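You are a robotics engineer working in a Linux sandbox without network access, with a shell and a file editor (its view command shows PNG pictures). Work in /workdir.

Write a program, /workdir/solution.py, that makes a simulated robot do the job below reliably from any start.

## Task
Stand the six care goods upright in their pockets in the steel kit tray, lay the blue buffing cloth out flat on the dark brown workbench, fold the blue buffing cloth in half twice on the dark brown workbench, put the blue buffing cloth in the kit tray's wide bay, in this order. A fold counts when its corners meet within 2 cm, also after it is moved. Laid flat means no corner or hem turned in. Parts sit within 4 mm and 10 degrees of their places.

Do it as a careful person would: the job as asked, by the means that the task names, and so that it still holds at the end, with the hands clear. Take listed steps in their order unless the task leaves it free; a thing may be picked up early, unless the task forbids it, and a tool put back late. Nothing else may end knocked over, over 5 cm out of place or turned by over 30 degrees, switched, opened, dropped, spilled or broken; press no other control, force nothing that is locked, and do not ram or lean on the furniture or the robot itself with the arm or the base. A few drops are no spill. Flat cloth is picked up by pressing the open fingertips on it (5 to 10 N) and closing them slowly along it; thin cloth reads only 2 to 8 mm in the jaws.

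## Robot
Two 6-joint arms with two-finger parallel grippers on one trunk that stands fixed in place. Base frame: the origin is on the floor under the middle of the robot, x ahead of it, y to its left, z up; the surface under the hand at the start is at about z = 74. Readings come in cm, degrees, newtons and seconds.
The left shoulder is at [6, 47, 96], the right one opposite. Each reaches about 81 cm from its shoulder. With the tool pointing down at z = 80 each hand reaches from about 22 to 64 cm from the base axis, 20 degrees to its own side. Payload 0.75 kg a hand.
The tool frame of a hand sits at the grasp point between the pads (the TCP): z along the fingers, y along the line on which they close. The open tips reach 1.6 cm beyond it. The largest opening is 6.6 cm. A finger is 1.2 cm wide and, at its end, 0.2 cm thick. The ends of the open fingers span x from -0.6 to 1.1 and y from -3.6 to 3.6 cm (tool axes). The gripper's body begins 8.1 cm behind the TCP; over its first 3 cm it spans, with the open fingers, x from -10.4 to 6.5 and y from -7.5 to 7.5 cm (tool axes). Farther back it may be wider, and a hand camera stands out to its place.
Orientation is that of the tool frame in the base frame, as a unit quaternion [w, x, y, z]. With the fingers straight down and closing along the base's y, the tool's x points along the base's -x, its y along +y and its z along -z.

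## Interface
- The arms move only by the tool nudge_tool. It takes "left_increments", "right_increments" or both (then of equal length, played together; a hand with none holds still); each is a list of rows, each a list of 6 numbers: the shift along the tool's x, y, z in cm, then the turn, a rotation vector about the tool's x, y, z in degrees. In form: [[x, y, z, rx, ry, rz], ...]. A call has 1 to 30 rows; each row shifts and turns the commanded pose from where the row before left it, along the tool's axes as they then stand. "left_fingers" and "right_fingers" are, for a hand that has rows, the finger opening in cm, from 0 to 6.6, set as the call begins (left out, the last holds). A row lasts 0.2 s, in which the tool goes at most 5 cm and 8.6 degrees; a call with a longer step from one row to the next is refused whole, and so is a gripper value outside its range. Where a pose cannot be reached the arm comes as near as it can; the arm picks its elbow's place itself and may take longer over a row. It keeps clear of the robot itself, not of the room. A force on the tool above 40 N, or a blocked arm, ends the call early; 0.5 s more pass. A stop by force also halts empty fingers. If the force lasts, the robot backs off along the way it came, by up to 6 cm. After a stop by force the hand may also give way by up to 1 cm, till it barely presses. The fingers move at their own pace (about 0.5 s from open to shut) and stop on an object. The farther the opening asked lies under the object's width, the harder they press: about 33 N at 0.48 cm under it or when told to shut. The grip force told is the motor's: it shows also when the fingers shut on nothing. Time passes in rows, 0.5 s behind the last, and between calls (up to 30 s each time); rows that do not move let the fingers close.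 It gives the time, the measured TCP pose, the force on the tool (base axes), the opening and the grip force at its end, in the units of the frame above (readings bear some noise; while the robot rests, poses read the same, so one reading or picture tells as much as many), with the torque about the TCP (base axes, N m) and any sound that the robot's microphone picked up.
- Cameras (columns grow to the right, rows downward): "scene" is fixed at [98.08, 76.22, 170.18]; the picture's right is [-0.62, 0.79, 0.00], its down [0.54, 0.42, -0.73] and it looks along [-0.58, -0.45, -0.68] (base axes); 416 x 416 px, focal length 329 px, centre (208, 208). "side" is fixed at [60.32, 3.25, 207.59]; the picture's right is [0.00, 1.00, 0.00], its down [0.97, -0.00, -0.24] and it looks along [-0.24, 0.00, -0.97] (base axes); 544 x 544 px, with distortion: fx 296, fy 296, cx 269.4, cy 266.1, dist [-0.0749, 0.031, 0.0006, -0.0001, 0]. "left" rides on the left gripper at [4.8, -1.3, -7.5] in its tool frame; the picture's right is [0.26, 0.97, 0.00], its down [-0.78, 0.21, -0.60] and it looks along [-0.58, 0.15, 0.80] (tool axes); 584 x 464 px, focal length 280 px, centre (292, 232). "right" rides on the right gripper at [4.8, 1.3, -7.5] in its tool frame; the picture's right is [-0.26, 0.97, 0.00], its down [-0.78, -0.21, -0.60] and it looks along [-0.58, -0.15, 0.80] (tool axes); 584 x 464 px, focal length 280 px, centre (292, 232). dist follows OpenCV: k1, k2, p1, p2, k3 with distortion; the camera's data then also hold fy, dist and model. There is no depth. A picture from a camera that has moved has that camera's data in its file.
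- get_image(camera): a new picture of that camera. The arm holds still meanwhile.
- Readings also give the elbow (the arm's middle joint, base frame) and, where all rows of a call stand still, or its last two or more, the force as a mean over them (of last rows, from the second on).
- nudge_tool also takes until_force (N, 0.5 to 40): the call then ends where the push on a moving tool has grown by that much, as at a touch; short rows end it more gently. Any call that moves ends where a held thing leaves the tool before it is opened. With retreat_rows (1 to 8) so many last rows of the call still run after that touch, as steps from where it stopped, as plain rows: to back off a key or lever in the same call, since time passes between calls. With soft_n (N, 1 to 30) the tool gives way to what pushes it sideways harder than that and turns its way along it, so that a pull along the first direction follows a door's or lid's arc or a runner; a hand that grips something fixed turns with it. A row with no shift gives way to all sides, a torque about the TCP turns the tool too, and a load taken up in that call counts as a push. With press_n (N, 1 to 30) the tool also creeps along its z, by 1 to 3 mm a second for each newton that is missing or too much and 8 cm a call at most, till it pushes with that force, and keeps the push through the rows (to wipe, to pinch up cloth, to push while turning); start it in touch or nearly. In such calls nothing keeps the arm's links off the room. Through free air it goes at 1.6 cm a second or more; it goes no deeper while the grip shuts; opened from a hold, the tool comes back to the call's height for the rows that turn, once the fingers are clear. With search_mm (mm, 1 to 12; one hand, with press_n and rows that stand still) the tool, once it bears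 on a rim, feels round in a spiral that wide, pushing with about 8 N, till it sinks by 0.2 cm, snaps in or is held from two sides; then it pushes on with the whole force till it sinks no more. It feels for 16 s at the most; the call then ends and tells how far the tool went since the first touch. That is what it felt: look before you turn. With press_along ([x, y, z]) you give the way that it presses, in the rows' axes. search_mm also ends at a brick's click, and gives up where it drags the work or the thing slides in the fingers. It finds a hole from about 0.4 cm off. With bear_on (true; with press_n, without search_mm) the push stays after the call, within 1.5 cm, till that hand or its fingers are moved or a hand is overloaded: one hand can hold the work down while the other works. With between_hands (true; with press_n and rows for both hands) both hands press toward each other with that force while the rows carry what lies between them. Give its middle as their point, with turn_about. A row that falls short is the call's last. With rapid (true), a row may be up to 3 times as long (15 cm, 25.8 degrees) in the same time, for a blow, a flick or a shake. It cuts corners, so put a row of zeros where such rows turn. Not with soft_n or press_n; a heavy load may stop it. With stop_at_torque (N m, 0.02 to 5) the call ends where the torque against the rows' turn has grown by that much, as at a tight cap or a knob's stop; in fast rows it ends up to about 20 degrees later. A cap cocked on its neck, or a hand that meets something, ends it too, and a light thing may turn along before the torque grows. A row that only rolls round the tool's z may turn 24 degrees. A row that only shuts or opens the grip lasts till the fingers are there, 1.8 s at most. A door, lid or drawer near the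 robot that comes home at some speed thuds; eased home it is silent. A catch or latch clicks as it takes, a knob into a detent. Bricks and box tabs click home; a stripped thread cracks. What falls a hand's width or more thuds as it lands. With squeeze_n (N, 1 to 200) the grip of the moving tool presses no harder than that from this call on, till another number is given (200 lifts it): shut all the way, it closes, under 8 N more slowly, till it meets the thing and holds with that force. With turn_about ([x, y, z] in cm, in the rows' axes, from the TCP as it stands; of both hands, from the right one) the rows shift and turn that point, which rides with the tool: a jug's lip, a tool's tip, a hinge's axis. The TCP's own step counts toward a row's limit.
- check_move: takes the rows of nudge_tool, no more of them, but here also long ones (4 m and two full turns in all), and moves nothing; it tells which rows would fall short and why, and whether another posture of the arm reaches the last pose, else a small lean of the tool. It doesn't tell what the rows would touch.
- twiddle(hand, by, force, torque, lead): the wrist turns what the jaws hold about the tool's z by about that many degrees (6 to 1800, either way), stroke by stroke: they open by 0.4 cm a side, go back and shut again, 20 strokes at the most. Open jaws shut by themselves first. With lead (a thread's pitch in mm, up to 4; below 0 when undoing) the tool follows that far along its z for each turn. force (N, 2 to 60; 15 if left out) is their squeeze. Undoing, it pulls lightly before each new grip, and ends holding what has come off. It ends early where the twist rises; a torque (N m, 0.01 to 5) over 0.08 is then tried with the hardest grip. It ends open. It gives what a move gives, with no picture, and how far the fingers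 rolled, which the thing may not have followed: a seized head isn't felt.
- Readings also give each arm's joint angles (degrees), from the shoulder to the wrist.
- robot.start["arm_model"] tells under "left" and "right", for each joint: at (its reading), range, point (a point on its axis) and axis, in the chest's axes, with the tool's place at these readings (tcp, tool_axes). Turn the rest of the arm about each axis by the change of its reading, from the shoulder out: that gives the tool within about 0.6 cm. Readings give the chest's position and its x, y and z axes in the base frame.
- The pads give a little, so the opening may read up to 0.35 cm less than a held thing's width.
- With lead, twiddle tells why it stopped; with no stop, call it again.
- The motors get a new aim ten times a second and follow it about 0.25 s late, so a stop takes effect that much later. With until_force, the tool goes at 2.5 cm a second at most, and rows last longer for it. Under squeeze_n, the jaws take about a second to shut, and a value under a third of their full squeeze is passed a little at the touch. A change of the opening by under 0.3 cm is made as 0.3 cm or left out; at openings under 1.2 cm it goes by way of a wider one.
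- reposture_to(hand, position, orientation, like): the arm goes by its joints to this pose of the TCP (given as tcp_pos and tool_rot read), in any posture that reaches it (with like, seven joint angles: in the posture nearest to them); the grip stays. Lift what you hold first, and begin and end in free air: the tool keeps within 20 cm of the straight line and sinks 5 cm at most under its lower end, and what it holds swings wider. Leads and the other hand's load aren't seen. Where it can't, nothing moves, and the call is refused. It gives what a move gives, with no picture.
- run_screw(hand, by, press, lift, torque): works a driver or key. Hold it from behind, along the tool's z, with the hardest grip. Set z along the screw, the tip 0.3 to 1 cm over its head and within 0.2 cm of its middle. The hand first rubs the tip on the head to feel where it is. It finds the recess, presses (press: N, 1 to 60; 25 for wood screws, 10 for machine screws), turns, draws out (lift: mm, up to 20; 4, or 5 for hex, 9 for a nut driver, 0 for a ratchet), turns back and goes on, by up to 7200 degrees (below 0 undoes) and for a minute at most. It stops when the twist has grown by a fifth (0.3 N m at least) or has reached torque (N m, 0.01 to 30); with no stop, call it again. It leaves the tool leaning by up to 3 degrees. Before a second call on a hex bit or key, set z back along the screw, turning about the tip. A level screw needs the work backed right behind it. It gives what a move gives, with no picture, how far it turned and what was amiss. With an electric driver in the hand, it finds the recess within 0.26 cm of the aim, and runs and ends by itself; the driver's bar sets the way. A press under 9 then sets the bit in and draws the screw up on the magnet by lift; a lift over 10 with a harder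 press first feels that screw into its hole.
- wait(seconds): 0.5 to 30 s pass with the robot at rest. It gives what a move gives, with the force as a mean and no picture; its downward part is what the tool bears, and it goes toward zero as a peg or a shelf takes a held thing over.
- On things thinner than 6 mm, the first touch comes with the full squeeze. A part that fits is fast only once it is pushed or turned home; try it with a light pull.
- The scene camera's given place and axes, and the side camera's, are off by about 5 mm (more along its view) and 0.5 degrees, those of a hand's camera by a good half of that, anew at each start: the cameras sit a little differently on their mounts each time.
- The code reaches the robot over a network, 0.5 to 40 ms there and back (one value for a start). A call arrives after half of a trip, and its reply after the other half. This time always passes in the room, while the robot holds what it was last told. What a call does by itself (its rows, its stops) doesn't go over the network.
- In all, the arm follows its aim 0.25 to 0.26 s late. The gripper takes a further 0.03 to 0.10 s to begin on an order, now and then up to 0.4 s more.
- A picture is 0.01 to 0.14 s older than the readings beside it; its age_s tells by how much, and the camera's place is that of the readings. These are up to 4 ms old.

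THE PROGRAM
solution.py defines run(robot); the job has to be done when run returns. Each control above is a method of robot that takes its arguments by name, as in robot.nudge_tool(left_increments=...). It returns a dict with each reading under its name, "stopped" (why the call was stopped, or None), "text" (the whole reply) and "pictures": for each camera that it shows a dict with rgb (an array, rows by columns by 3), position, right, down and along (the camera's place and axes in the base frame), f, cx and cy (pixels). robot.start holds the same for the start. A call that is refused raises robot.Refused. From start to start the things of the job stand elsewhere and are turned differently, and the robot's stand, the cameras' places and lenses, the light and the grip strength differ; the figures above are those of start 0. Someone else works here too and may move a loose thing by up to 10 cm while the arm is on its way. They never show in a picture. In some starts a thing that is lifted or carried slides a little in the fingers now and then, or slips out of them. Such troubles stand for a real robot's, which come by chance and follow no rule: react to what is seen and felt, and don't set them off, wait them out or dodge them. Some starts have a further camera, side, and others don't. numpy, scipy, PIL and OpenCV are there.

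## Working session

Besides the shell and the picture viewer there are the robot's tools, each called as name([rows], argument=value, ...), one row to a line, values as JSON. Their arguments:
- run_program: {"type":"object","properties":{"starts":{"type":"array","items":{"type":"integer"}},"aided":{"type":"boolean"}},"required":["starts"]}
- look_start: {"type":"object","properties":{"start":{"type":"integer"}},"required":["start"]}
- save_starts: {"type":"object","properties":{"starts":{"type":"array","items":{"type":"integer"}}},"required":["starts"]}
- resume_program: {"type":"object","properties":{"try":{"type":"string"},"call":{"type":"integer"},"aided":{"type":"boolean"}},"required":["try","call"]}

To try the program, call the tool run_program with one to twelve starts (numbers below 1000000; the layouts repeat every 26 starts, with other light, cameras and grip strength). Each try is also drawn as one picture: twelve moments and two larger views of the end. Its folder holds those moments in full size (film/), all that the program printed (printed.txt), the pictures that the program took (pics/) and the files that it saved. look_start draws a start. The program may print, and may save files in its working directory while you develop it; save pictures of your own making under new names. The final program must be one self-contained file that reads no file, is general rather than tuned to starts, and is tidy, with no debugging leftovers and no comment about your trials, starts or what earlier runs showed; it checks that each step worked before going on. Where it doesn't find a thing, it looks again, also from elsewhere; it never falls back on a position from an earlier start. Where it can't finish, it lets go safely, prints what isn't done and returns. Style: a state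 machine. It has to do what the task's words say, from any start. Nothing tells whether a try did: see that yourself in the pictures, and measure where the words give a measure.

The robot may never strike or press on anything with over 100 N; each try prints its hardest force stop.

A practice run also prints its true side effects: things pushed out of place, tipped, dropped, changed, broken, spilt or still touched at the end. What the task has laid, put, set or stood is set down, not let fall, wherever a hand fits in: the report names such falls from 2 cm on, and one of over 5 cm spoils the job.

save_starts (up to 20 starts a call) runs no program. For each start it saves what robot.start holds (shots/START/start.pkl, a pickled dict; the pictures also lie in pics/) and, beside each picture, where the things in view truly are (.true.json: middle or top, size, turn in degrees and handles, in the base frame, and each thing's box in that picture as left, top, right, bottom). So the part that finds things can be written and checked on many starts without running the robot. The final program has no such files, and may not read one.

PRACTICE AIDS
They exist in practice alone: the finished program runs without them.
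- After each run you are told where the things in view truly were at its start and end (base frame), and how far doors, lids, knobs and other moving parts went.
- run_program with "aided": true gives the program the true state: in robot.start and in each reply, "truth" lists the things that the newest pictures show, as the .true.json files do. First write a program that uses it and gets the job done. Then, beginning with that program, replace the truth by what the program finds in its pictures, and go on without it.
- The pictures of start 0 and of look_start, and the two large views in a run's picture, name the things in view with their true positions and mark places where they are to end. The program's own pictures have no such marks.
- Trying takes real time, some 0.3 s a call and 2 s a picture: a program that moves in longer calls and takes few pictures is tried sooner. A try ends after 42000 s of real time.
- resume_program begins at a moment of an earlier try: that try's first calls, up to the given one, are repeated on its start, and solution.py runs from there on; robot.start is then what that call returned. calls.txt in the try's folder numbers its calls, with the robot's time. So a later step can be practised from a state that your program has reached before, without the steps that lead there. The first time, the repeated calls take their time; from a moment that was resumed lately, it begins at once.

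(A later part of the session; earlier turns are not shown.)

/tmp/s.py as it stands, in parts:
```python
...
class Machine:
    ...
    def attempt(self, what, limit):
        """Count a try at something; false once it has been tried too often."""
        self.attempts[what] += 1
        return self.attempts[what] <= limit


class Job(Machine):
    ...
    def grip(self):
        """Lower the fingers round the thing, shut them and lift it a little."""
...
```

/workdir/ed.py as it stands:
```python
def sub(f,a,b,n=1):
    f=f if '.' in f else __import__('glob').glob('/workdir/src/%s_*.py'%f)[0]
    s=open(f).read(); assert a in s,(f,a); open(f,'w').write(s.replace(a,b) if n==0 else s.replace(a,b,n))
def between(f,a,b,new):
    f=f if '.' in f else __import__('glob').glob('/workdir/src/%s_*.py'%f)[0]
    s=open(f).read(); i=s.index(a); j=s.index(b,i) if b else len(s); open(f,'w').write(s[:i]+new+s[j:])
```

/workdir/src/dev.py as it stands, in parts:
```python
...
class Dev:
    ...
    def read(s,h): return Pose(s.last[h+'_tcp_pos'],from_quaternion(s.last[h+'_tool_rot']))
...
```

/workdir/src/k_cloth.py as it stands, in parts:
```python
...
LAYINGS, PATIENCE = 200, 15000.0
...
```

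```bash
cd /workdir && cat src/k_cloth.py
```

```text
CLOTH_STEPS = ["lay the cloth out flat", "fold it in half", "fold it in half again", "put it in the wide bay"]
LAYINGS, PATIENCE = 200, 15000.0
MEETING, CURL, TUCK = 2.0, 0.9, 1.2


class ClothJob(Machine):
    """Goes through the cloth's steps, looking at it after each. `done` counts those that hold; a spoilt one sets it back."""

    def __init__(self, job):
        super().__init__(job.body)
        self.job, self.world, self.began = job, job.world, time.monotonic()
        self.hands = Hands(job.body, job.calibration)
        self.lookouts, self.sheet, self.done, self.holds, self.last_held = [], None, 0, [None], None
        self.expected = CLOTH_POINTS[::8, ::8][self.world.to_cloth[::8, ::8] < 2]
        self.open_side = self.open_end = np.zeros(3)
        self.white = self.covered = self.tucked = None
        self.misses = 0

    def tries(self, step):
        """Count a try at a step. Returns how many there have been since the cloth was last laid out."""
        self.attempts[step, self.attempts["laying"]] += 1
        return self.attempts[step, self.attempts["laying"]]

    def effort(self):
        """What share is spent of the layings, or of the seconds, that the cloth may take."""
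        return min(max(self.attempts["laying"] / LAYINGS, (time.monotonic() - self.began) / PATIENCE), 1)

    def may_lay(self):
        return self.effort() < 1 and self.attempt("laying", LAYINGS)

    # looking

    def find_lookouts(self):
        """Joints at which either hand looks down on the bench from high above, each with the view that it would have."""
        for arm in self.arms:
            for x, y, yaw, lean in itertools.product(range(26, 60, 8), range(-25, 66, 10), (0, -90), (0, 18)):
                q = arm.joints_for(Pose((x, y * arm.sign, 106), pointing_down(yaw * arm.sign, lean)), np.zeros(6))
                if q is not None:
                    self.lookouts.append((arm, q, self.hands.outlook(arm, q)))

    def survey(self, wanted):
        """Look from above until the wanted points and the cloth's whole outline are charted. Returns the views."""
        sheet, views = Sheet(self.world), []
        for _ in range(12):
            groups = [wanted] if sheet.outline is None else [wanted, sheet.outline[::8], sheet.unseen()[::4]]
            points = np.vstack(groups)
            lacking = lambda shown: over(1, shown / 0.013)
            before = lacking(on_chart(sheet.sharpness, points))
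            gains = [over(before, lacking(sharpness(view, points))).sum() * (1 - norm(arm.tool.p - view.pose.p) / 200)
                     for arm, _, view in self.lookouts]
            if max(gains) < (0.5 if len(sheet.unseen()) else 2 + 0.02 * len(wanted)):
                break
            arm, q, _ = self.lookouts[int(np.argmax(gains))]
            self.body.park(self.body.other(arm))
            self.body.rise(arm)
            self.body.travel(arm, q, fingers=OPEN)
            views.append(self.body.look(arm))
            sheet.add(views[-1])
        self.sheet = sheet
        return views

    def chart_bench(self):
        """Find the cloth, and where the bench has room for it."""
        if not self.lookouts:
            self.find_lookouts()
        self.job.locate_tray()
        wanted = box_points(np.arange(20, 74, 2.5), np.arange(-58, max(self.world.tray.p[1], 20) + 15 * self.attempts["search"], 2.5), (BENCH,))
        views = self.survey(wanted)
        if self.sheet.outline is None:
            if not self.attempt("search", 3):
                return None
            return self.chart_bench
        self.world.chart_rim(views)
        self.world.chart_room(views, self.sheet.mask > 0)
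        return self.decide

    def inspect(self):
        self.survey(self.expected)
        return self.chart_bench if self.sheet.outline is None else self.decide

    def close_up(self, view, height):
        """The cloth as a single view shows it."""
        sheet = Sheet(self.world, [view], height, self.sheet.on_steel)
        if sheet.outline is None:
            raise Trouble("the cloth does not lie where it was seen")
        return sheet

    def lies_as(self, size, limits, corner=None):
        """Whether the cloth fills a rectangle of that size, within limits on how it strays."""
        strays = self.sheet.strays(size, corner or self.sheet.corner)
        P('  shape', self.sheet.rectangle()[1], np.round(strays, 2))
        return (strays < limits).all()

    def lies_flat(self, limits):
        return self.lies_as(vec(WIDTH, LENGTH), limits, self.sheet.hems_meet)

    def decide(self):
        """Go on from the last step whose result the bench shows."""
        self.expected = CLOTH_POINTS[::8, ::8][self.sheet.depth[::8, ::8] > -1]
        CLOTH('decide')
        SHOW(self)
        if self.done == 1 and self.lies_flat((1.55, 2.2, 1.4)):
            return self.fold_once
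        if self.done == 2 and self.lies_as(vec(WIDTH / 2, LENGTH), (1.5, 1.5, 2.8)) and self.creased_evenly():
            return self.fold_again
        if self.done == 3 and self.lies_as(vec(WIDTH / 2, LENGTH / 2), (1.8, 2.0, 2.5)):
            return self.stow
        self.done = 0
        return self.pull if self.open_end.any() or self.misses % 3 == 2 else self.flatten

    def flatten(self):
        """Choose what brings the cloth nearer to lying flat.

        What neither wiping nor grooming opens, or outlasts layings, is tucked under. Failing all else, begin afresh."""
        sheet, turned = self.sheet, self.holds[-1] == "over"
        in_a_row = lambda *kinds: len(list(itertools.takewhile(kinds.__contains__, reversed(self.holds))))
        rolled = sheet.share > 0.8 and min(sheet.evenness(left) for left in (-1, 1)) < (0.35 if sheet.share > 0.96 else 0.5)
        P('  share %.2f even %.2f %.2f' % (sheet.share, sheet.evenness(1), sheet.evenness(-1)))
        if rolled and sheet.share > 0.88 and self.tries("wiping") == 1:
            return self.wipe
        if not rolled and self.tucked is None and self.lies_flat((1.4, 2.8 if turned else 4.6, 1.6)) and self.tries("grooming") <= 3:
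            return self.groom
        if turned:
            return self.spread
        if in_a_row("hem", "again", "over") >= 11:
            return self.pull
        return self.turn_over if rolled or self.tucked or sheet.share > 0.8 and in_a_row("again") >= 3 else self.spread

    def creased_evenly(self):
        """Whether the strip's crease lies on the cloth's middle line at both ends, so that its layers are equally wide."""
        frame = self.sheet.rectangle()[0]
        far = np.sign(frame.R[:, 0] @ self.open_side)
        return all([self.sheet.creased_on_line(self.sheet.corner(-far, left)[0], far * frame.R[:, 0], -left * frame.R[:, 1]) for left in (-1, 1)])

    def expect(self, lay, depth, length):
        self.expected = lay.frame.apply(box_points(*[np.arange(-size / 2, size / 2, 2.0) for size in (depth, length)], (0,)))

    def make_room(self, state):
        """The hands cannot go on where the cloth lies: begin again with `state`, and shun that place."""
        P('TROUBLE cramped', self.sheet.rectangle()[0].p)
        self.world.cramped.append(self.sheet.rectangle()[0].p)
        self.done = 0
        return state

    # laying it flat

    def take(self, carry, marks, guide=None):
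        """Pinch the cloth with each hand in turn, after it has sighted it round a mark. Returns the carry as it is held."""
        hands, pinches = self.hands, {}
        self.done, self.tucked, self.misses = 0, None, self.misses + 1
        order = sorted(zip(carry.pinches, marks), key=lambda pair: norm(pair[0].arm.tool.p - pair[0].point))
        self.body.park(self.body.other(order[0][0].arm))
        for pinch, mark in order:
            inward = (carry.middle if carry.behind is None else carry.behind) - pinch.point
            shift = hands.sight_line(self.sheet, pinch, mark, guide) if guide else hands.sight(self.sheet, pinch, mark)
            pinches[pinch.arm] = hands.pinch(pinch.shifted(shift), inward, guide)
        self.misses = 0
        return Carry([pinches[arm] for arm in carry.arms], carry.behind)

    def spread(self):
        """Take the cloth by a long hem if one shows, else by its far ends, and lay it out.

        The same hold would leave the same flaws, so it changes from round to round."""
        if not self.may_lay():
            return None
        world, sheet = self.world, self.sheet
        share, last = sheet.share, self.holds[-1]
        doubtful = 6.5 if share > 0.62 else {"ends": 6.5, "hem": 3}.get(last, 5) if share > 0.36 else 0
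        doubtful *= self.holds[-5:] != ["hem"] * 5
        hems = [entry for entry in long_hems(sheet, None if last in ("corner", "ends") else self.last_held)
                if entry[0] < doubtful + 4 * (share > 0.85)][:3]
        P('SPREAD area %.2f' % share, [(round(d, 1), a[:2].round(), b[:2].round()) for d, a, b in hems[:3]])
        drawn_out = last == "corner" or last != "ends" and norm(np.subtract(*far_ends(sheet))) > 42
        if not hems and not drawn_out:
            return self.pull
        plans = (plan_spreading(world, self.arms, sheet, ends, True, turned) for turned in (False, True) for _, *ends in hems)
        plan = next(filter(None, plans), None)
        hold = "ends" if plan is None else "over" if plan.turned else "again" if share > 0.8 else "hem"
        if hems and plan is None:
            self.make_room(None)
        plan = plan or plan_spreading(world, self.arms, sheet, far_ends(sheet), False)
        return self.make_room(self.pull) if plan is None else self.lay_out(plan, hold)

    def turn_over(self):
        """Lay the cloth with its other face up. What curls downward tucks under at each landing; turned up, it opens."""
        if not self.may_lay():
            return None
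        plans = (plan_spreading(self.world, self.arms, self.sheet, ends, True, True) for doubt, *ends in long_hems(self.sheet, None)[:3] if doubt < 9)
        plan = next(filter(None, plans), None)
        return self.spread if plan is None else self.lay_out(plan, "over")

    def lay_out(self, plan, hold):
        """Take the cloth in both hands, stretch it and lay it down trailing."""
        hands, lay = self.hands, plan.lay
        P(' plan', plan.ends[0][:2], plan.ends[1][:2], [(p.point[:2], round(p.yaw), p.lean) for p in plan.carry.pinches], 'lay', lay.frame.p[:2], round(heading(lay.frame.R[:, 0])), lay.way, 'hang', lay.hang, 'cost %.1f' % lay.cost, hold)
        carry = self.take(plan.carry, plan.ends)
        self.open_side = np.zeros(3)
        self.expect(lay, lay.hang + 2, plan.most + 3)
        hands.carry(carry, lay.lifting(carry, plan.least))
        span = hands.stretch(carry, 1.2 if plan.most - plan.least < 10 else 2.2, plan.most)
        self.holds.append(hold)
        self.last_held = lay.frame.apply((lay.end, 0, 0))
        *lowering, landing = lay.lowering(carry, span)
        if hold == "over":
            hands.carry(carry, lowering + [landing + vec(0, 0, 0.8, 0, 0)], 2.0)
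        else:
            hands.carry(carry, lowering, 2.0)
            hands.iron(lay.ironing(carry, span))
        hands.let_go(carry, 4.5)
        return self.inspect

    def pull(self):
        """Take the cloth by a corner, to draw it out."""
        if not self.may_lay():
            return None
        sheet = self.sheet
        middle = sheet.outline.mean(0)
        places = sorted(sheet.true_corners(), key=lambda place: (middle - place) @ (self.open_side + self.open_end))
        self.open_side = self.open_end = np.zeros(3)
        found = Drawing(self.world, self.arms).hold_for(sheet, np.roll(places + far_ends(sheet) + [middle], -(self.misses // 2), axis=0))
        if found is None:
            raise Trouble("neither hand reaches the cloth")
        place, carry = found
        P('PULL', place[:2], carry.arms[0].side, round(carry.pinches[0].yaw))
        return self.draw_out(self.take(carry, [place]))

    def draw_out(self, carry):
        """Lay the cloth that hangs from one hand out long on the open bench."""
        hands, lay = self.hands, Drawing(self.world, self.arms).lay_for(carry)
        if lay is None:
            raise Trouble("there is no room to draw the cloth out")
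        self.expect(lay, 48, 24)
        hands.carry(carry, high_lifting(carry, lay))
        self.holds.append("corner")
        hands.carry(carry, lay.lowering(carry, 0)[:-1], 2.0)
        hands.iron(lay.ironing(carry, 0))
        hands.let_go(carry, 4.5)
        return self.inspect

    def groom(self):
        """Look closely at each corner, and mend those that are turned in."""
        sheet, missing = self.sheet, []
        frame = sheet.rectangle()[0]
        for arm, far in itertools.product(sorted(self.arms, key=lambda arm: norm(arm.tool.p - frame.p)), (1, -1)):
            corner, ways = sheet.hems_meet(far, arm.sign)[0], -(frame.R[:, 1::-1] * (arm.sign, far)).T
            view, shift = self.hands.glance(sheet, arm, corner, ways)
            missing.append(self.mend(arm, view, corner + shift, ways, sheet.white_hems(far, arm.sign)))
        CLOTH('groomed')
        self.tucked = max(missing) >= TUCK
        if not self.tucked:
            self.done, self.holds = 1, [None]
        return self.inspect

    def mend(self, arm, view, corner, ways, white):
        """Sweep out and crimp the corner that a view shows, if it is turned in or stands up. Returns how much of it is then missing.

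        A corner with one white hem curls most readily, and is crimped in any case."""
        hands, inward = self.hands, unit(ways.sum(0))
        corner, missing = self.close_up(view, 0.15).turned_in(corner, ways, white)
        CORNER('seen', arm, corner, inward, missing)
        if missing >= CURL:
            hands.pat(self.world, arm, corner, inward, min(2 * missing + 2.4, 11))
        if missing >= CURL or white.sum() == 1:
            hands.crimp(self.world, arm, corner, inward)
            corner, missing = self.close_up(hands.look_from(arm, view.q), 0.15).turned_in(corner, ways, white)
            CORNER('crimped', arm, corner, inward, missing)
        return missing

    def wipe(self):
        """Hold the cloth down with one hand, and wipe its less even end outward with the other."""
        sheet, hands = self.sheet, self.hands
        frame, size = sheet.rectangle()
        arm, holder = sorted(self.arms, key=lambda arm: sheet.evenness(arm.sign))
        pins = (Pinch(self.world, holder, frame.apply((0, y * holder.sign, 0)), heading(frame.R[:, 0]) + facing)
                for y in (13, 10) for facing in (90, -90))
        pin = min(pins, key=lambda pin: pin.cost)
        self.body.park(arm)
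        hands.set_down_on(pin, OPEN, 8)
        for x in (0, 9.5, -9.5):
            hem = frame.apply((x, arm.sign * (LENGTH - size[1] / 2), 0))
            hands.trace(self.world, arm, hem, unit(pin.point - hem), ((11, 1.1), (11, 0.05), (0, 0.05)))
        self.body.rise(holder)
        return self.inspect

    # folding it and putting it away

    def fold_once(self):
        """Lift the cloth by the middles of its short hems, so that its halves hang together, and lay it down as a strip.

        The half that ends beneath also makes the crease's loop, so it gets a little more of the width."""
        plan = self.tries("first fold") <= 3 and plan_first_fold(self.world, self.arms, self.sheet)
        if not plan:
            return self.make_room(self.spread)
        middles, carry, lay = plan
        P('FOLD1', [(p.point[:2], round(p.yaw), p.lean) for p in carry.pinches], 'lay', lay.frame.p[:2], round(heading(lay.frame.R[:, 0])), lay.way, 'cost %.1f' % lay.cost)
        carry = self.take(carry, middles, functools.partial(self.sheet.to_middle, -0.22 * lay.way))
        self.expect(lay, WIDTH / 2 + 3, LENGTH + 3)
        self.hands.carry(carry, lay.lifting(carry, carry.station[4]))
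        span = self.hands.stretch(carry, 1.2, carry.station[4] + 2.5)
        self.hands.carry(carry, lay.lowering(carry, span), 2.0)
        self.hands.let_go(carry, 3.0)
        self.done, self.white = 2, self.sheet.white_hems(-lay.way, 1)
        self.last_held = lay.frame.apply((lay.end, 0, 0))
        self.open_side = -lay.way * lay.frame.R[:, 0]
        return self.inspect

    def fold_again(self):
        """Take the strip's right end by its faces and turn it over onto the left end, looking at the corners there before and after."""
        sheet, hands, arm = self.sheet, self.hands, self.right
        frame = sheet.rectangle()[0]
        far = np.sign(frame.R[:, 0] @ self.open_side)
        side, corners = far * frame.R[:, 0], [sheet.corner(far, left)[0] for left in (-1, 1)]
        grip = self.tries("second fold") <= 3 and plan_second_fold(self.world, arm, corners, side)
        if not grip:
            return self.make_room(self.spread)
        ends = []
        for corner, left in zip(corners[::-1], (1, -1)):
            ways = np.array([-left * grip.inward, -side])
            view, shift = hands.glance(sheet, arm, corner, ways)
            layers = self.neaten(arm, view, corner + shift, ways, self.white ^ (left < 0, False), 0.35, held=False)
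            if layers.apart() > MEETING - 0.4:
                self.done = 0
                return self.spread
            ends.append((layers, corner + shift, ways, view.q))
        (lower, corner, ways, joints), (turned, *_) = ends
        grip = hands.take_by_faces(sheet, grip, 0.175, 0.215)
        self.done, self.open_end, self.white = 0, grip.inward, ~self.white
        self.turn_end_over(grip, corner)
        self.expected = self.expected[(self.expected - frame.p) @ grip.inward > -2]
        upper = self.neaten(arm, hands.look_from(arm, joints), lower.outer, ways, self.white, 0.6)
        self.covered = np.maximum(over(ways @ (lower.top - upper.top), (0.3, 0.4)), over(turned.gaps, (1.0, 0.3)))
        P('FOLD2 covered', self.covered, 'gaps', upper.gaps)
        if self.corners_meet(upper, 0.05):
            self.done = 3
        return self.inspect

    def turn_end_over(self, grip, corner):
        """Lay the strip's held end on the corner at its other end. That slides a little meanwhile, so look for it before landing."""
        arm, along = grip.arm, unit(corner - grip.corner)
        self.body.move(arm, folding_over(grip, corner)[0][:-2], 2.0, free=False)
        tip = arm.tool.apply(FINGERTIP)
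        ahead = hem_ahead(self.body.look(arm), tip, along)
        LOG[-1].update(tag='fly short', target=(corner, -along, grip.side)); P('  rest', ahead and ahead + (tip - corner) @ along); CLOTH('short', grip, False)
        if ahead:
            corner = corner + (ahead + (tip - corner) @ along) * along
        laying, leaving = folding_over(grip, corner)
        self.hands.lay_down(arm, laying[-2:], leaving)

    def neaten(self, arm, view, corner, ways, white, height, held=True):
        """Pat down the open corner that a view shows lying so high, and try harder while it stands up. Returns its layers then.

        Its hem is smoothed first where it was `held`."""
        hands, layers, inward = self.hands, self.close_up(view, height).layers(corner, ways, white), unit(ways.sum(0))
        LOG[-1].update(tag='after' if held else 'before', white=white, ways=ways, at=corner, height=height); LAYERS('laid' if held else 'before', layers, ways)
        for again in range(3):
            if not layers.flap and (norm(layers.gaps) > 3.2 or (again or not held) and layers.bend < STRAIGHT):
                break
            top = layers.outer + 0.5 * ways.sum(0) if layers.flap else layers.top
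            if again == 2 or held and not again:
                hands.smooth_along(self.world, arm, top + (1.5, 5.5 - 0.45 * again) @ ways, ways[1])
            if again == 1 and not layers.flap:
                hands.crimp(self.world, arm, top, inward)
            else:
                hands.pat(self.world, arm, top + (height - 0.2) * UP, inward, 4.2 + 6.5 * again * layers.flap)
            layers = self.close_up(hands.look_from(arm, view.q), height).layers(corner, ways, white)
            LOG[-1].update(tag='after' if held else 'before', white=white, ways=ways, at=corner, height=height); LAYERS('patted' if held else 'before', layers, ways)
        return layers

    def corners_meet(self, layers, margin):
        """Whether they do, with a margin for the picture's error while there is time to do better."""
        print("The four corners lie within %.1f cm." % layers.apart(self.covered))
        return layers.apart(self.covered) < MEETING - margin * (1 - self.effort() ** 2)

    def open_corner(self):
        """The folded cloth's open corner, the direction from its open end inward, and that toward its open side."""
        frame = self.sheet.rectangle()[0]
        far, left = np.sign(frame.R[:, 0] @ self.open_side), np.sign(frame.R[:, 1] @ self.open_end)
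        return self.sheet.corner(far, left)[0], -left * frame.R[:, 1], far * frame.R[:, 0]

    def stow(self):
        """Take the folded cloth by its faces near its open corner and lay it in the bay. The grip changes from try to try."""
        body, hands, arm = self.body, self.hands, self.left
        tries = self.tries("stow")
        if tries > 6:
            return self.make_room(self.pull)
        self.job.locate_tray()
        (corner, inward, side), (inset, deeper) = self.open_corner(), ((5.1, 0.3), (5.5, 0.0), (5.9, 0.6))[tries % 3]
        found = tries != 4 and plan_stowing_cloth(self.world, self.arms, corner + deeper * inward, inward, side, inset)
        if not found:
            return self.drag
        grip, plan = found
        P('STOW', grip.corner[:2], grip.facing, grip.askew, grip.stroker.side, grip.stroke.lean, 'chi', np.cross(grip.side, grip.inward)[2])
        grip = hands.take_by_faces(self.sheet, grip, 0.355)
        self.done = 0
        body.move(arm, plan.carrying, 2.5, free=False)
        body.wait(1.0)
        P('  opening', arm.opening)
        if arm.opening < 0.325:
            raise Trouble("a layer has left the fingers")
        hands.lay_down(arm, plan.laying, plan.leaving)
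        self.open_side, self.open_end = (about_z(plan.spin) @ way for way in (self.open_side, self.open_end))
        return self.check_bay

    def drag(self):
        """Slide the folded cloth over the bench to where the hands have room to take it."""
        pinches = plan_dragging(self.world, self.arms, *self.open_corner())
        if pinches is None:
            return self.make_room(self.pull)
        first, last = pinches[0], pinches[-1]
        P('DRAG', first.arm.side, first.point[:2], last.point[:2], round(last.yaw - first.yaw))
        self.body.park(self.body.other(first.arm))
        self.hands.set_down_on(first, OPEN)
        self.hands.stroke(pinches, 4)
        spin = about_z(last.yaw - first.yaw)
        self.open_side, self.open_end = spin @ self.open_side, spin @ self.open_end
        self.expected = last.point + (self.expected - first.point) @ spin.T
        return self.inspect

    def check_bay(self):
        """The job is done if the cloth lies within the bay with its corners together."""
        self.job.locate_tray()
        tray = self.world.tray
        points = tray.apply(box_points(BAY + np.linspace(-10, 10, 7), np.linspace(-12, 12, 7), (FLOOR,)))
        self.expected = points
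        self.sheet = Sheet(self.world, [self.hands.look_from(self.left, self.hands.overlook(self.left, points, clear=87))], 1.2, True)
        LOG[-1]['tag'] = 'bay'
        CLOTH('FINAL')
        if self.sheet.outline is None:
            return self.inspect
        beyond = np.abs(tray.local(self.sheet.outline)[:, :2] - (BAY, 0)) - (BAY - STRIP_EDGE, TRAY_HALF[1])
        P('BAY beyond', beyond.max(0))
        if beyond.max() < 0.8 and self.lies_as(vec(WIDTH / 2, LENGTH / 2), (2.0, 2.0, 2.5)):
            corner, inward, side = self.open_corner()
            ways = np.array([inward, -side])
            view = self.hands.look_from(self.left, self.hands.beside_corner(self.left, corner + UP, ways))
            layers = self.neaten(self.left, view, corner, ways, self.white, 1.0)
            if self.corners_meet(layers, 0.25) and not OPT.get('again'):
                self.done = 4
                return None
        return self.inspect

    # when a step fails

    def recover(self, state):
        if self.attempt("trouble", 150) and self.effort() < 1:
            return self.back_off
        return None if state == self.hands.put_back else self.hands.put_back

    def back_off(self):
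        """Lay down what the hands still hold, and look again."""
        body, hands = self.body, self.hands
        holders = [arm for arm in self.arms if hands.holding(arm)]
        pinch = hands.pinches.pop(holders[0], None) if len(holders) == 1 else None
        if pinch and pinch.arm.tool.p[2] > BENCH + 12:
            free = body.other(pinch.arm)
            with contextlib.suppress(Slip):
                body.set_fingers([free], OPEN)
            body.park(free)
            carry = Carry([pinch], pinch.point - vec(0, 20 * pinch.arm.sign, 0))
            carry.station[2] = BENCH + 38
            return self.draw_out(carry)
        hands.put_back()
        return self.inspect

    def undone(self):
        return CLOTH_STEPS[self.done:]


def run(robot):
    goods = Job(robot)
    goods.run(goods.wake)
    cloth_undone = CLOTH_STEPS
    if goods.calibrated(goods.right) and all(thing.pocket is not None for thing in goods.world.things):
        goods.run(goods.make_way)
        cloth = ClothJob(goods)
        cloth.run(cloth.chart_bench)
        cloth_undone = cloth.undone()
        goods.run(goods.tidy_up)
    goods.run(goods.withdraw)
    undone = goods.undone() + cloth_undone
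    print("Not done: %s." % "; ".join(undone) if undone else "The job is done.")
```

```bash
cd /workdir && sed -n 236,262p src/i_lay.py; grep -n "def crimp" -A26 src/h_hold.py; grep -n "def to_middle" -A22 src/g_sheet.py; cat src/dev4.py | head -60
```

```text
def face_grips(world, arms, corner, inward, side, sizes, askews):
    """The face grips at a corner that the first of the arms has reach and room for, each with its joints when it is in."""
    arm = arms[0]
    for askew, stroker, facing in itertools.product(askews, arms, (90 * arm.sign, -90 * arm.sign)):
        grip = FaceGrip(world, arm, stroker, corner, inward, side, *sizes, facing, askew)
        joints = grip.joints_when_in()
        if joints is not None:
            yield grip, joints


def folding_over(grip, corner):
    """The poses that roll a strip's raised end over and draw it onto the corner at the other end, and those that leave it.

    The hand stays so low that the cloth to either side of it stands up instead of flopping over."""
    along = unit(corner - grip.corner)
    side = unit(grip.side - along * (grip.side @ along))
    half = norm(corner - grip.corner) / 2
    crease, run = corner - grip.inset * side - half * along, half - grip.depth + V.get("over", -0.1)
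    stations = ((-0.46, 5.5, -25), (0, 5.0, -22), (0.44, 4.7, -22), (0.82, 3.7, -22), (0.97, 2.6, -27), (1, 1.2, -40))
    beyond = crease + (run + 3.3) * along
    return ([grip.pose(crease + share * run * along + height * UP, roll) for share, height, roll in stations],
            [grip.pose(beyond + 2.8 * UP, -28), grip.pose(beyond + 10 * UP, -10)])


def plan_second_fold(world, arm, corners, side):
    """The grip with which the right hand folds a strip from one open corner onto the other, or None."""
    sizes = (7.7, 1.55, 3.3, ((3.4, 3.6, 38), (5.9, 5.2, 5)))
374:    def crimp(self, world, arm, corner, inward):
375-        """Take the upward curl out of a corner by bending it the other way: gather it into a low arch, and part the fingers again."""
376-        body, pinch = self.body, self.astride(world, arm, corner + 2.75 * inward, inward)
377-        approach = (2 * inward + 4 * UP, 2 * inward + UP, 0.8 * UP)
378-        if pinch and arm.line([pinch.tool.shifted(shift) for shift in approach], 2.5, seed=pinch.joints):
379-            self.come_over(pinch, SPREAD)
380-            self.press(pinch, SPREAD, 4.5, approach)
381-            V['crimp'] = np.random.default_rng().choice([0.8, 1.3]); P('  crimp', V['crimp'])  #D
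382-            for opening in (SPREAD - V.get('crimp', 1.1), SPREAD + 0.4):
383-                with contextlib.suppress(Slip):
384-                    body.follow({arm: [arm.goal] * 2}, opening, free=False, squeeze_n=200)
385-            body.move(arm, [pinch.tool.shifted(4 * UP)], 1.5, free=False)
386-
387-    def trace(self, world, arm, point, inward, stations):
388-        """Lead the shut fingertips through stations, each so far inward from a point and so high above it, if the hand fits there."""
389-        body, other = self.body, self.body.other(arm)
390-        for lean, yaw in itertools.product((0, 7, 14), heading(point - arm.shoulder) + vec(0, 45, -45, 90, -90, 135, -135)):
391-            above, *poses = (reaching(arm, point + inside * inward + height * UP, turn(vec(0, lean, 0)) @ pointing_down(yaw))
392-                             for inside, height in ((stations[0][0], 10), *stations, (stations[-1][0], 10)))
393-            joints = arm.joints_for(above, np.zeros(6))
394-            if joints is not None and passage(world, {arm: joints, other: other.goal}, [[pose] for pose in poses], 0.3, 1.0):
395-                body.rise(arm, 84)
396-                body.travel(arm, joints, 84, 0.8)
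397-                body.move(arm, poses[:1], 2.0)
398-                body.settle([arm], 0.25, 2)
399-                P('  pat', arm.side, lean, (arm.tool.p - poses[0].p).round(1), arm.force[2])
400-                body.move(arm, poses[1:-1], 0.7, free=False)
192:    def to_middle(self, aside, view, point, reach):
193-        """The step from a point to so far aside from the middle of the flat cloth's width, if a view shows the line there within reach."""
194-        across = self.rectangle()[0].R[:, 0]
195-        return across * (white_line(view, point + (self.middle_line(0) - aside) * across, across, reach) or 0.0)
196-
197-    def across_weave(self, place, way):
198-        """How far a direction is from following the white lines round a place, from 0 to 1."""
199-        points = place + box_points(*[np.arange(-6, 6.1, 0.4)] * 2, (0,))
200-        weave = on_chart(self.weave, points) * (on_chart(self.depth, points) > 0.8)
201-        return (abs(weave.sum()) - (weave.sum() * np.exp(-4j * np.radians(heading(way)))).real) / (2 * np.abs(weave).sum() + 1e-3)
202-
203-    def cut(self, start, way, across):
204-        """Along a band from `start`, 1.2 to 3.8 cm to one side: the steps from where it meets the cloth on, and its paleness at each."""
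205-        steps = np.arange(-4, 14, 0.1)
206-        cells = BENCH_CHART.cells(start + steps[:, None, None] * way + np.arange(1.2, 3.9, 0.2)[:, None] * across)
207-        cloth, pale = (np.median(sample(chart, cells), axis=1) for chart in (self.likeness, self.pale))
208-        edge = np.cumsum(0.5 - cloth[steps < 6]).argmax() + 1
209-        return steps[edge:], pale[edge:]
210-
211-    def creased_on_line(self, corner, way, across):
212-        """Whether a strip has its full width at a corner of its crease, and that lies on a white line, so that none shows just inside it."""
213-        (steps, pale), (back, _) = self.cut(corner, way, across), self.cut(corner + WIDTH / 2 * way, -way, across)
214-        P('  crease', ''.join('%d' % np.clip((x - pale.min()) * 12, 0, 9) for x in pale[:32]), 'narrow %.1f' % (steps[0] + back[0]))
def synctest(self):
    b,a=self.body,self.left
    P('miss',(a.q-a.goal).round(1),'give',a.give.T)
    for k in range(2):
        for p,yaw in (((40,10,100),-40),((45,45,100),0),((24,66,106),45)):
            b.travel(a,a.joints_for(Pose(p,pointing_down(yaw)),np.zeros(6))); P('miss',(a.q-a.goal).round(1),'aim-q',(a.aim-a.q).round(1),SPY[0].last['left_joint angles'])
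        b.synchronise(a); P('SYNC',SPY[0].last['text'][:300].replace('\n','|')); P('miss',(a.q-a.goal).round(1))
ClothJob.synctest=synctest
```

```bash
cd /workdir && python3 - <<'E'
from ed import *
sub('i','corner - grip.inset * side - half * along','corner - (grip.inset - 0.35) * side - half * along')
sub('k','self.sheet.to_middle, -0.22 * lay.way','self.sheet.to_middle, -0.3 * lay.way')
sub('k','LAYINGS, PATIENCE = 200, 15000.0','LAYINGS, PATIENCE = 600, 13200.0')
sub('k','self.attempt("trouble", 150)','self.attempt("trouble", 500)')
sub('h',"V.get('crimp', 1.1)","V.get('crimp', 1.3)")
E
rm -f stop.flag; echo "goods='auto',gate=0,again=0,once=0" > opts.txt; (time A=1 B=0.2 W=1 timeout 280 python3 -u sim.py 9 | tail -3) 2>&1 | cut -c1-200; cat strip.py | head -70
```

```text
BAY beyond [-2.33 -2.8 ]
The four corners lie within 0.1 cm.
END 0 {'laying': 6, ('grooming', 4): 1, ('grooming', 5): 1, ('first fold', 5): 1, ('second fold', 5): 1, ('stow', 5): 1} calls 407 sim 738 cpu 24

real	0m24.226s
user	0m24.151s
sys	0m0.324s
"""Builds the tidy single file from src/[a-k]_*.py and reports unused names."""
import ast,glob,re,sys,collections
s=''.join(open(f).read() for f in sorted(glob.glob('/workdir/src/[a-k]_*.py')))
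s=re.sub(r"""V\.get\(['"]way['"]\) or ""","",s)
s=re.sub(r"""V\.get\(['"]\w+['"], ([^()]+)\)""",r"\1",s)
s=re.sub(r""" and not OPT\.get\('\w+'\)""","",s)
lines=[l for l in s.split('\n') if not l.endswith('#D') and not re.match(r'\s*(P\(|CLOTH\(|SHOW\(|CORNER\(|EXTRA\(|WHY\[|LOG\[)',l)]
s='\n'.join(lines).rstrip('\n')+'\n'
tree=ast.parse(s)
for w in re.findall(r'\b(?:P|CLOTH|SHOW|CORNER|LAYERS|EXTRA|true|open)\(|\b(?:WHY|LOG|V|OPT|SPY)\b[\[.]|truth',s): print('LEFTOVER',w)
used=collections.Counter()
for n in ast.walk(tree):
    if isinstance(n,ast.Name) and isinstance(n.ctx,ast.Load): used[n.id]+=1
    if isinstance(n,ast.Attribute) and isinstance(n.ctx,ast.Load): used[n.attr]+=1
import builtins
top=set()
for n in ast.walk(tree):
    names=[]
    if isinstance(n,(ast.FunctionDef,ast.ClassDef)): names=[n.name]
    if isinstance(n,(ast.Import,ast.ImportFrom)): names=[a.asname or a.name for a in n.names]
    if isinstance(n,ast.Attribute) and isinstance(n.ctx,ast.Store): names=[n.attr]
    for x in names:
        if not used[x] and not x.startswith('__'): print('UNUSED',x,n.lineno)
for n in tree.body:
    if isinstance(n,(ast.FunctionDef,ast.ClassDef)): top.add(n.name)
    elif isinstance(n,(ast.Import,ast.ImportFrom)): top|={a.asname or a.name for a in n.names}
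    else:
        for m in ast.walk(n):
            if isinstance(m,ast.Name) and isinstance(m.ctx,ast.Store):
                top.add(m.id)
                if not used[m.id]: print('UNUSED',m.id,n.lineno)
fs=[n for n in tree.body if isinstance(n,ast.FunctionDef)]+[m for n in tree.body if isinstance(n,ast.ClassDef) for m in n.body if isinstance(m,ast.FunctionDef)]
for f in fs:
    st={m.id for m in ast.walk(f) if isinstance(m,ast.Name) and isinstance(m.ctx,ast.Store)}|{m.arg for m in ast.walk(f) if isinstance(m,ast.arg)}|{m.name for m in ast.walk(f) if isinstance(m,(ast.FunctionDef,ast.ExceptHandler)) and m is not f and m.name}
    ld={m.id for m in ast.walk(f) if isinstance(m,ast.Name) and isinstance(m.ctx,ast.Load)}
    for x in st-ld-{'_','self'}: print('UNUSED LOCAL',f.name,x)
    for x in ld-st-top-set(dir(builtins)): print('UNDEFINED',f.name,x)
print(len(lines),'lines; longest',max(map(len,lines)),'; over 140:',sum(len(l)>140 for l in lines))
open(sys.argv[1] if len(sys.argv)>1 else '/workdir/solution.py','w').write(s)
```

```bash
cd /workdir && python3 strip.py && python3 -c "import ast,sys; ast.parse(open('solution.py').read()); import solution; print('ok', solution.PATIENCE)" && cp solution.py bak/solution_221.py && rm -rf bak/src_221 && cp -r src bak/src_221; free -m | head -3; nproc; df -h /workdir | tail -1; du -sh /workdir/* 2>/dev/null | sort -h | tail -5
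```

```text
3794 lines; longest 158 ; over 140: 26
ok 13200.0
               total        used        free      shared  buff/cache   available
Mem:            3984         405        3283          13         567        3579
Swap:              0           0           0
2
/dev/vda        252G   14G   68G  17% /
4.2M	/workdir/bak
4.6M	/workdir/v
173M	/workdir/shots
256M	/workdir/ds
12G	/workdir/runs
```

run_program(starts=[1007,1008,1009,1010,1011,1012,1013,1014,1015,1016])

```text
start 1007: the program ran to its end; ended at 7874 s after 4591 calls; force stops 0; side effects: none; picture: runs/221_start1007/film.png
truly, at the start (base frame, cm): steel kit tray middle [40.2, 51.8, 75.4], turned -93.0 degrees; polish bottle middle [73.3, 45.3, 78.4], turned -44.0 degrees; wax jar middle [72.1, 26.5, 76.0], turned -77.0 degrees; buffing bar middle [66.7, 35.7, 77.1], turned 160.0 degrees; buffing bar middle [64.7, 47.3, 77.1], turned -65.0 degrees; scouring block middle [51.5, 22.5, 76.3], turned 120.0 degrees; hand brush middle [60.3, 36.0, 76.5], turned 122.0 degrees; blue buffing cloth middle [42.1, 9.2, 76.1], its own corners [[46.5, 6.1, 74.1], [54.8, 12.2, 74.1], [49.7, 6.5, 76.9], [30.6, 6.1, 74.2]], 19% lying open; dark brown workbench top [60.0, -10.5, 74.0], turned -90.0 degrees; kit tray's wide bay top [40.0, 48.3, 74.4], turned -93.0 degrees
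truly, at the end (base frame, cm): steel kit tray middle [39.6, 52.1, 75.4], turned -92.0 degrees; polish bottle middle [30.3, 61.9, 78.8], turned -53.0 degrees; wax jar middle [35.8, 61.9, 76.4], turned -23.0 degrees; buffing bar middle [41.3, 63.5, 77.5], turned 88.0 degrees; buffing bar middle [41.2, 59.6, 77.5], turned -92.0 degrees; scouring block middle [45.4, 61.5, 76.7], turned 88.0 degrees; hand brush middle [49.6, 61.4, 76.9], turned 88.0 degrees; blue buffing cloth middle [39.6, 6.4, 74.2], its own corners [[27.9, 26.9, 74.3], [56.5, 22.8, 74.4], [50.7, -9.2, 74.1], [23.4, -11.4, 74.2]], 91% lying open; dark brown workbench top [60.0, -10.5, 74.0], turned -90.0 degrees; kit tray's wide bay top [39.5, 48.6, 74.4], turned -92.0 degrees
truly, parts that move: spray bottle trigger turns from 0 (shut) to 20 (open) degrees: -0 at the start, -0 to -0 on the way, -0 at the end
000 s  inspect
 6006 s  decide
 6006 s  flatten
 6006 s  spread
 6050 s  inspect
 6063 s  decide
 6063 s  flatten
 6063 s  spread
 6109 s  inspect
 6128 s  decide
 6128 s  flatten
 6128 s  spread
 6174 s  inspect
 6191 s  decide
 6191 s  flatten
 6191 s  groom
 6260 s  inspect
 6274 s  decide
 6274 s  flatten
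 6274 s  turn_over
 6314 s  inspect
 6327 s  decide
 6327 s  flatten
 6327 s  spread
Trouble: the cloth does not lie as it was seen
 6341 s  back_off
 6346 s  inspect
 6362 s  decide
 6362 s  flatten
 6362 s  spread
 6407 s  inspect
 6429 s  decide
 6429 s  flatten
 6429 s  groom
Trouble: the cloth does not lie as it was seen
 6475 s  back_off
 6476 s  inspect
 6484 s  decide
 6484 s  flatten
 6484 s  groom
Trouble: right hand out of reach, approached as far as the arm can
 6530 s  back_off
 6533 s  inspect
 6548 s  decide
 6548 s  flatten
 6548 s  groom
 6609 s  inspect
 6623 s  decide
 6623 s  fold_once
 6669 s  inspect
 6680 s  decide
 6680 s  flatten
 6680 s  spread
 6726 s  inspect
 6750 s  decide
 6750 s  flatten
 6750 s  groom
 6813 s  inspect
 6822 s  decide
 6822 s  flatten
 6822 s  turn_over
 6864 s  inspect
 6876 s  decide
 6876 s  flatten
 6876 s  spread
 6921 s  inspect
 6943 s  decide
 6943 s  flatten
 6943 s  groom
 7018 s  inspect
 7028 s  decide
 7028 s  flatten
 7028 s  turn_over
 7068 s  inspect
 7086 s  decide
 7086 s  flatten
 7086 s  spread
 7132 s  inspect
 7145 s  decide
 7145 s  flatten
 7145 s  groom
 7220 s  inspect
 7237 s  decide
 7237 s  flatten
 7237 s  turn_over
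Trouble: stopped in row 1 (left hand): the held thing left the tool; the commanded pose is now the measured one
 7267 s  back_off
 7290 s  inspect
 7294 s  decide
 7294 s  flatten
 7294 s  spread
 7341 s  inspect
 7355 s  decide
 7355 s  flatten
 7355 s  wipe
 7399 s  inspect
 7411 s  decide
 7411 s  flatten
 7411 s  turn_over
 7454 s  inspect
 7468 s  decide
 7468 s  flatten
 7468 s  spread
 7511 s  inspect
 7524 s  decide
 7524 s  flatten
 7524 s  groom
 7601 s  inspect
 7616 s  decide
 7616 s  flatten
 7616 s  turn_over
 7655 s  inspect
 7667 s  decide
 7667 s  flatten
 7667 s  spread
 7713 s  inspect
 7730 s  decide
 7730 s  flatten
 7730 s  spread
 7774 s  inspect
 7786 s  decide
 7786 s  flatten
 7786 s  wipe
 7830 s  inspect
 7851 s  decide
 7851 s  flatten
 7851 s  spread
 7851 s  tidy_up
 7851 s  survey
 7867 s  choose
 7867 s  slide_tray
 7867 s  withdraw
Not done: lay the cloth out flat; fold it in half; fold it in half again; put it in the wide bay.

start 1008: the program ran to its end; ended at 2018 s after 1255 calls; force stops 0; side effects: none; picture: runs/221_start1008/film.png
truly, at the start (base frame, cm): steel kit tray middle [38.0, 33.4, 75.4], turned -90.0 degrees; polish bottle middle [55.5, 28.5, 78.4], turned 39.0 degrees; wax jar middle [64.7, 12.3, 76.0], turned 86.0 degrees; buffing bar middle [73.6, 42.4, 77.1], turned 46.0 degrees; buffing bar middle [73.8, 32.1, 77.1], turned 169.0 degrees; scouring block middle [74.5, 19.5, 76.3], turned 27.0 degrees; hand brush middle [58.5, 37.3, 76.5], turned -103.0 degrees; blue buffing cloth middle [40.9, -12.1, 76.5], its own corners [[43.7, -18.1, 74.1], [53.2, -16.0, 74.1], [44.9, -17.9, 78.3], [28.1, -6.3, 74.2]], 19% lying open; dark brown workbench top [60.0, -30.5, 74.0], turned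 -90.0 degrees; kit tray's wide bay top [37.9, 29.9, 74.4], turned -90.0 degrees
truly, at the end (base frame, cm): steel kit tray middle [38.0, 34.1, 75.4], turned -91.0 degrees; polish bottle middle [28.7, 43.7, 78.8], turned 69.0 degrees; wax jar middle [34.0, 43.9, 76.4], turned 118.0 degrees; buffing bar middle [39.4, 45.5, 77.5], turned 89.0 degrees; buffing bar middle [39.4, 41.7, 77.5], turned 179.0 degrees; scouring block middle [43.7, 43.7, 76.7], turned 89.0 degrees; hand brush middle [47.9, 43.6, 76.9], turned -90.0 degrees; blue buffing cloth middle [37.9, 32.4, 74.8], its own corners [[47.3, 38.4, 74.5], [47.5, 39.1, 74.7], [48.0, 39.1, 74.8], [47.3, 39.1, 75.2]], 26% lying open; dark brown workbench top [60.0, -30.5, 74.0], turned -90.0 degrees; kit tray's wide bay top [37.9, 30.6, 74.4], turned -91.0 degrees
9 s  carry
  253 s  set_down
  256 s  release
  260 s  choose
  260 s  approach
  263 s  grip
  272 s  carry
  275 s  seat
  285 s  release
  292 s  choose
  292 s  approach
  296 s  grip
  305 s  carry
  309 s  set_down
  312 s  release
  316 s  choose
  316 s  approach
  318 s  grip
  325 s  carry
  331 s  seat
  338 s  release
  346 s  choose
  346 s  approach
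  349 s  grip
  356 s  carry
  363 s  set_down
  366 s  release
  370 s  choose
  370 s  approach
  374 s  grip
  381 s  carry
  386 s  seat
  396 s  release
  405 s  choose
  405 s  approach
  408 s  grip
  415 s  release
  419 s  choose
  419 s  approach
  422 s  choose
  422 s  approach
  423 s  grip
  430 s  carry
  436 s  set_down
  440 s  release
  443 s  choose
  443 s  approach
  448 s  grip
  455 s  carry
  461 s  seat
  470 s  release
  476 s  choose
  476 s  slide_tray
  476 s  make_way
  476 s  slide_tray
  476 s  chart_bench
  526 s  decide
  526 s  flatten
  526 s  spread
  526 s  pull
  558 s  inspect
  567 s  decide
  567 s  flatten
  567 s  spread
  610 s  inspect
  632 s  decide
  632 s  flatten
  632 s  spread
  681 s  inspect
  698 s  decide
  698 s  flatten
  698 s  spread
  746 s  inspect
  763 s  decide
  763 s  flatten
  763 s  wipe
  820 s  inspect
  844 s  decide
  844 s  flatten
  844 s  spread
  896 s  inspect
  918 s  decide
  918 s  flatten
  918 s  groom
 1013 s  inspect
 1024 s  decide
 1024 s  flatten
 1024 s  turn_over
 1065 s  inspect
 1086 s  decide
 1086 s  flatten
 1086 s  spread
 1137 s  inspect
 1164 s  decide
 1164 s  flatten
 1164 s  groom
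 1234 s  inspect
 1252 s  decide
 1252 s  flatten
 1252 s  turn_over
 1291 s  inspect
 1322 s  decide
 1322 s  flatten
 1322 s  spread
 1366 s  inspect
 1391 s  decide
 1391 s  flatten
 1391 s  groom
 1454 s  inspect
 1483 s  decide
 1483 s  flatten
 1483 s  turn_over
 1522 s  inspect
 1543 s  decide
 1543 s  flatten
 1543 s  spread
 1589 s  inspect
 1611 s  decide
 1611 s  flatten
 1611 s  groom
 1664 s  inspect
 1679 s  decide
 1679 s  fold_once
 1735 s  inspect
 1748 s  decide
 1748 s  fold_again
The four corners lie within 1.6 cm.
 1810 s  inspect
 1816 s  decide
 1816 s  stow
 1824 s  drag
 1839 s  inspect
 1847 s  decide
 1847 s  stow
Trouble: the fingers, at 0.32 cm, do not hold all the layers
 1892 s  back_off
 1894 s  inspect
 1906 s  decide
 1906 s  stow
 1954 s  check_bay
The four corners lie within 1.0 cm.
 1994 s  tidy_up
 1994 s  survey
 2010 s  choose
 2010 s  slide_tray
 2010 s  withdraw
The job is done.

start 1009: the program ran to its end; ended at 328 s after 302 calls; force stops 0; side effects: none; picture: runs/221_start1009/film.png
truly, at the start (base frame, cm): steel kit tray middle [37.5, 46.2, 75.4], turned -92.0 degrees; polish bottle middle [61.9, 47.3, 78.4], turned 8.0 degrees; wax jar middle [65.0, 13.9, 76.0], turned 49.0 degrees; buffing bar middle [65.7, 57.1, 77.1], turned -88.0 degrees; buffing bar middle [61.3, 34.3, 77.1], turned -149.0 degrees; scouring block middle [72.9, 28.0, 76.3], turned -80.0 degrees; hand brush middle [68.6, 50.0, 76.5], turned 94.0 degrees; blue buffing cloth middle [40.8, 15.5, 76.4], its own corners [[42.1, 9.4, 74.2], [51.6, 9.8, 74.1], [44.1, 9.0, 76.1], [31.8, 23.6, 74.1]], 18% lying open; dark brown workbench top [60.0, -10.5, 74.0], turned -90.0 degrees; kit tray's wide bay top [37.4, 42.7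, 74.4], turned -92.0 degrees
truly, at the end (base frame, cm): steel kit tray middle [37.8, 46.6, 75.4], turned -92.0 degrees; polish bottle middle [28.7, 56.6, 78.8], turned 25.0 degrees; wax jar middle [27.8, -5.5, 76.0], turned 51.0 degrees; buffing bar middle [39.5, 58.1, 77.5], turned -2.0 degrees; buffing bar middle [39.2, 54.2, 77.5], turned 179.0 degrees; scouring block middle [72.9, 28.0, 76.3], turned -80.0 degrees; hand brush middle [47.8, 55.8, 76.9], turned 88.0 degrees; blue buffing cloth middle [40.8, 15.5, 76.4], its own corners [[42.1, 9.4, 74.2], [51.6, 9.8, 74.1], [44.1, 9.0, 76.1], [31.8, 23.6, 74.1]], 18% lying open; dark brown workbench top [60.0, -10.5, 74.0], turned -90.0 degrees; kit tray's wide bay top [37.7, 43.1, 74.4], turned -92.0 degrees; washer middle [70.8, -14.7, 76.0], turned -90.0 degrees; sleeve nut middle [72.8, -12.5, 76.3], turned 36.0 degrees; sleeve nut middle [74.6, -11.7, 76.4], turned -83.0 degrees; washer middle [73.0, -16.3, 76.8], turned -90.0 degrees
76 s  carry
  182 s  seat
  191 s  release
  198 s  choose
  198 s  approach
  201 s  grip
  209 s  carry
  212 s  set_down
  215 s  release
  218 s  choose
  218 s  approach
  222 s  grip
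  228 s  carry
  231 s  seat
  241 s  release
  250 s  choose
  250 s  approach
  254 s  grip
  263 s  carry
  269 s  set_down
  272 s  release
  276 s  choose
  276 s  approach
  279 s  grip
Trouble: the jar is not under the hand
  281 s  back_off
Trouble: 6.61 is not a number from 0 to 6.6
  283 s  back_off
Trouble: 6.61 is not a number from 0 to 6.6
  284 s  back_off
Trouble: 6.61 is not a number from 0 to 6.6
  286 s  back_off
Trouble: 6.61 is not a number from 0 to 6.6
  287 s  back_off
Trouble: 6.61 is not a number from 0 to 6.6
  289 s  back_off
Trouble: 6.61 is not a number from 0 to 6.6
  290 s  back_off
Trouble: 6.61 is not a number from 0 to 6.6
  292 s  back_off
Trouble: 6.61 is not a number from 0 to 6.6
  293 s  back_off
Trouble: 6.61 is not a number from 0 to 6.6
  295 s  back_off
Trouble: 6.61 is not a number from 0 to 6.6
  296 s  back_off
Trouble: 6.61 is not a number from 0 to 6.6
  298 s  back_off
Trouble: 6.61 is not a number from 0 to 6.6
  299 s  back_off
Trouble: 6.61 is not a number from 0 to 6.6
  301 s  back_off
Trouble: 6.61 is not a number from 0 to 6.6
  302 s  back_off
Trouble: 6.61 is not a number from 0 to 6.6
  304 s  back_off
Trouble: 6.61 is not a number from 0 to 6.6
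  305 s  back_off
Trouble: 6.61 is not a number from 0 to 6.6
  307 s  back_off
Trouble: 6.61 is not a number from 0 to 6.6
  308 s  back_off
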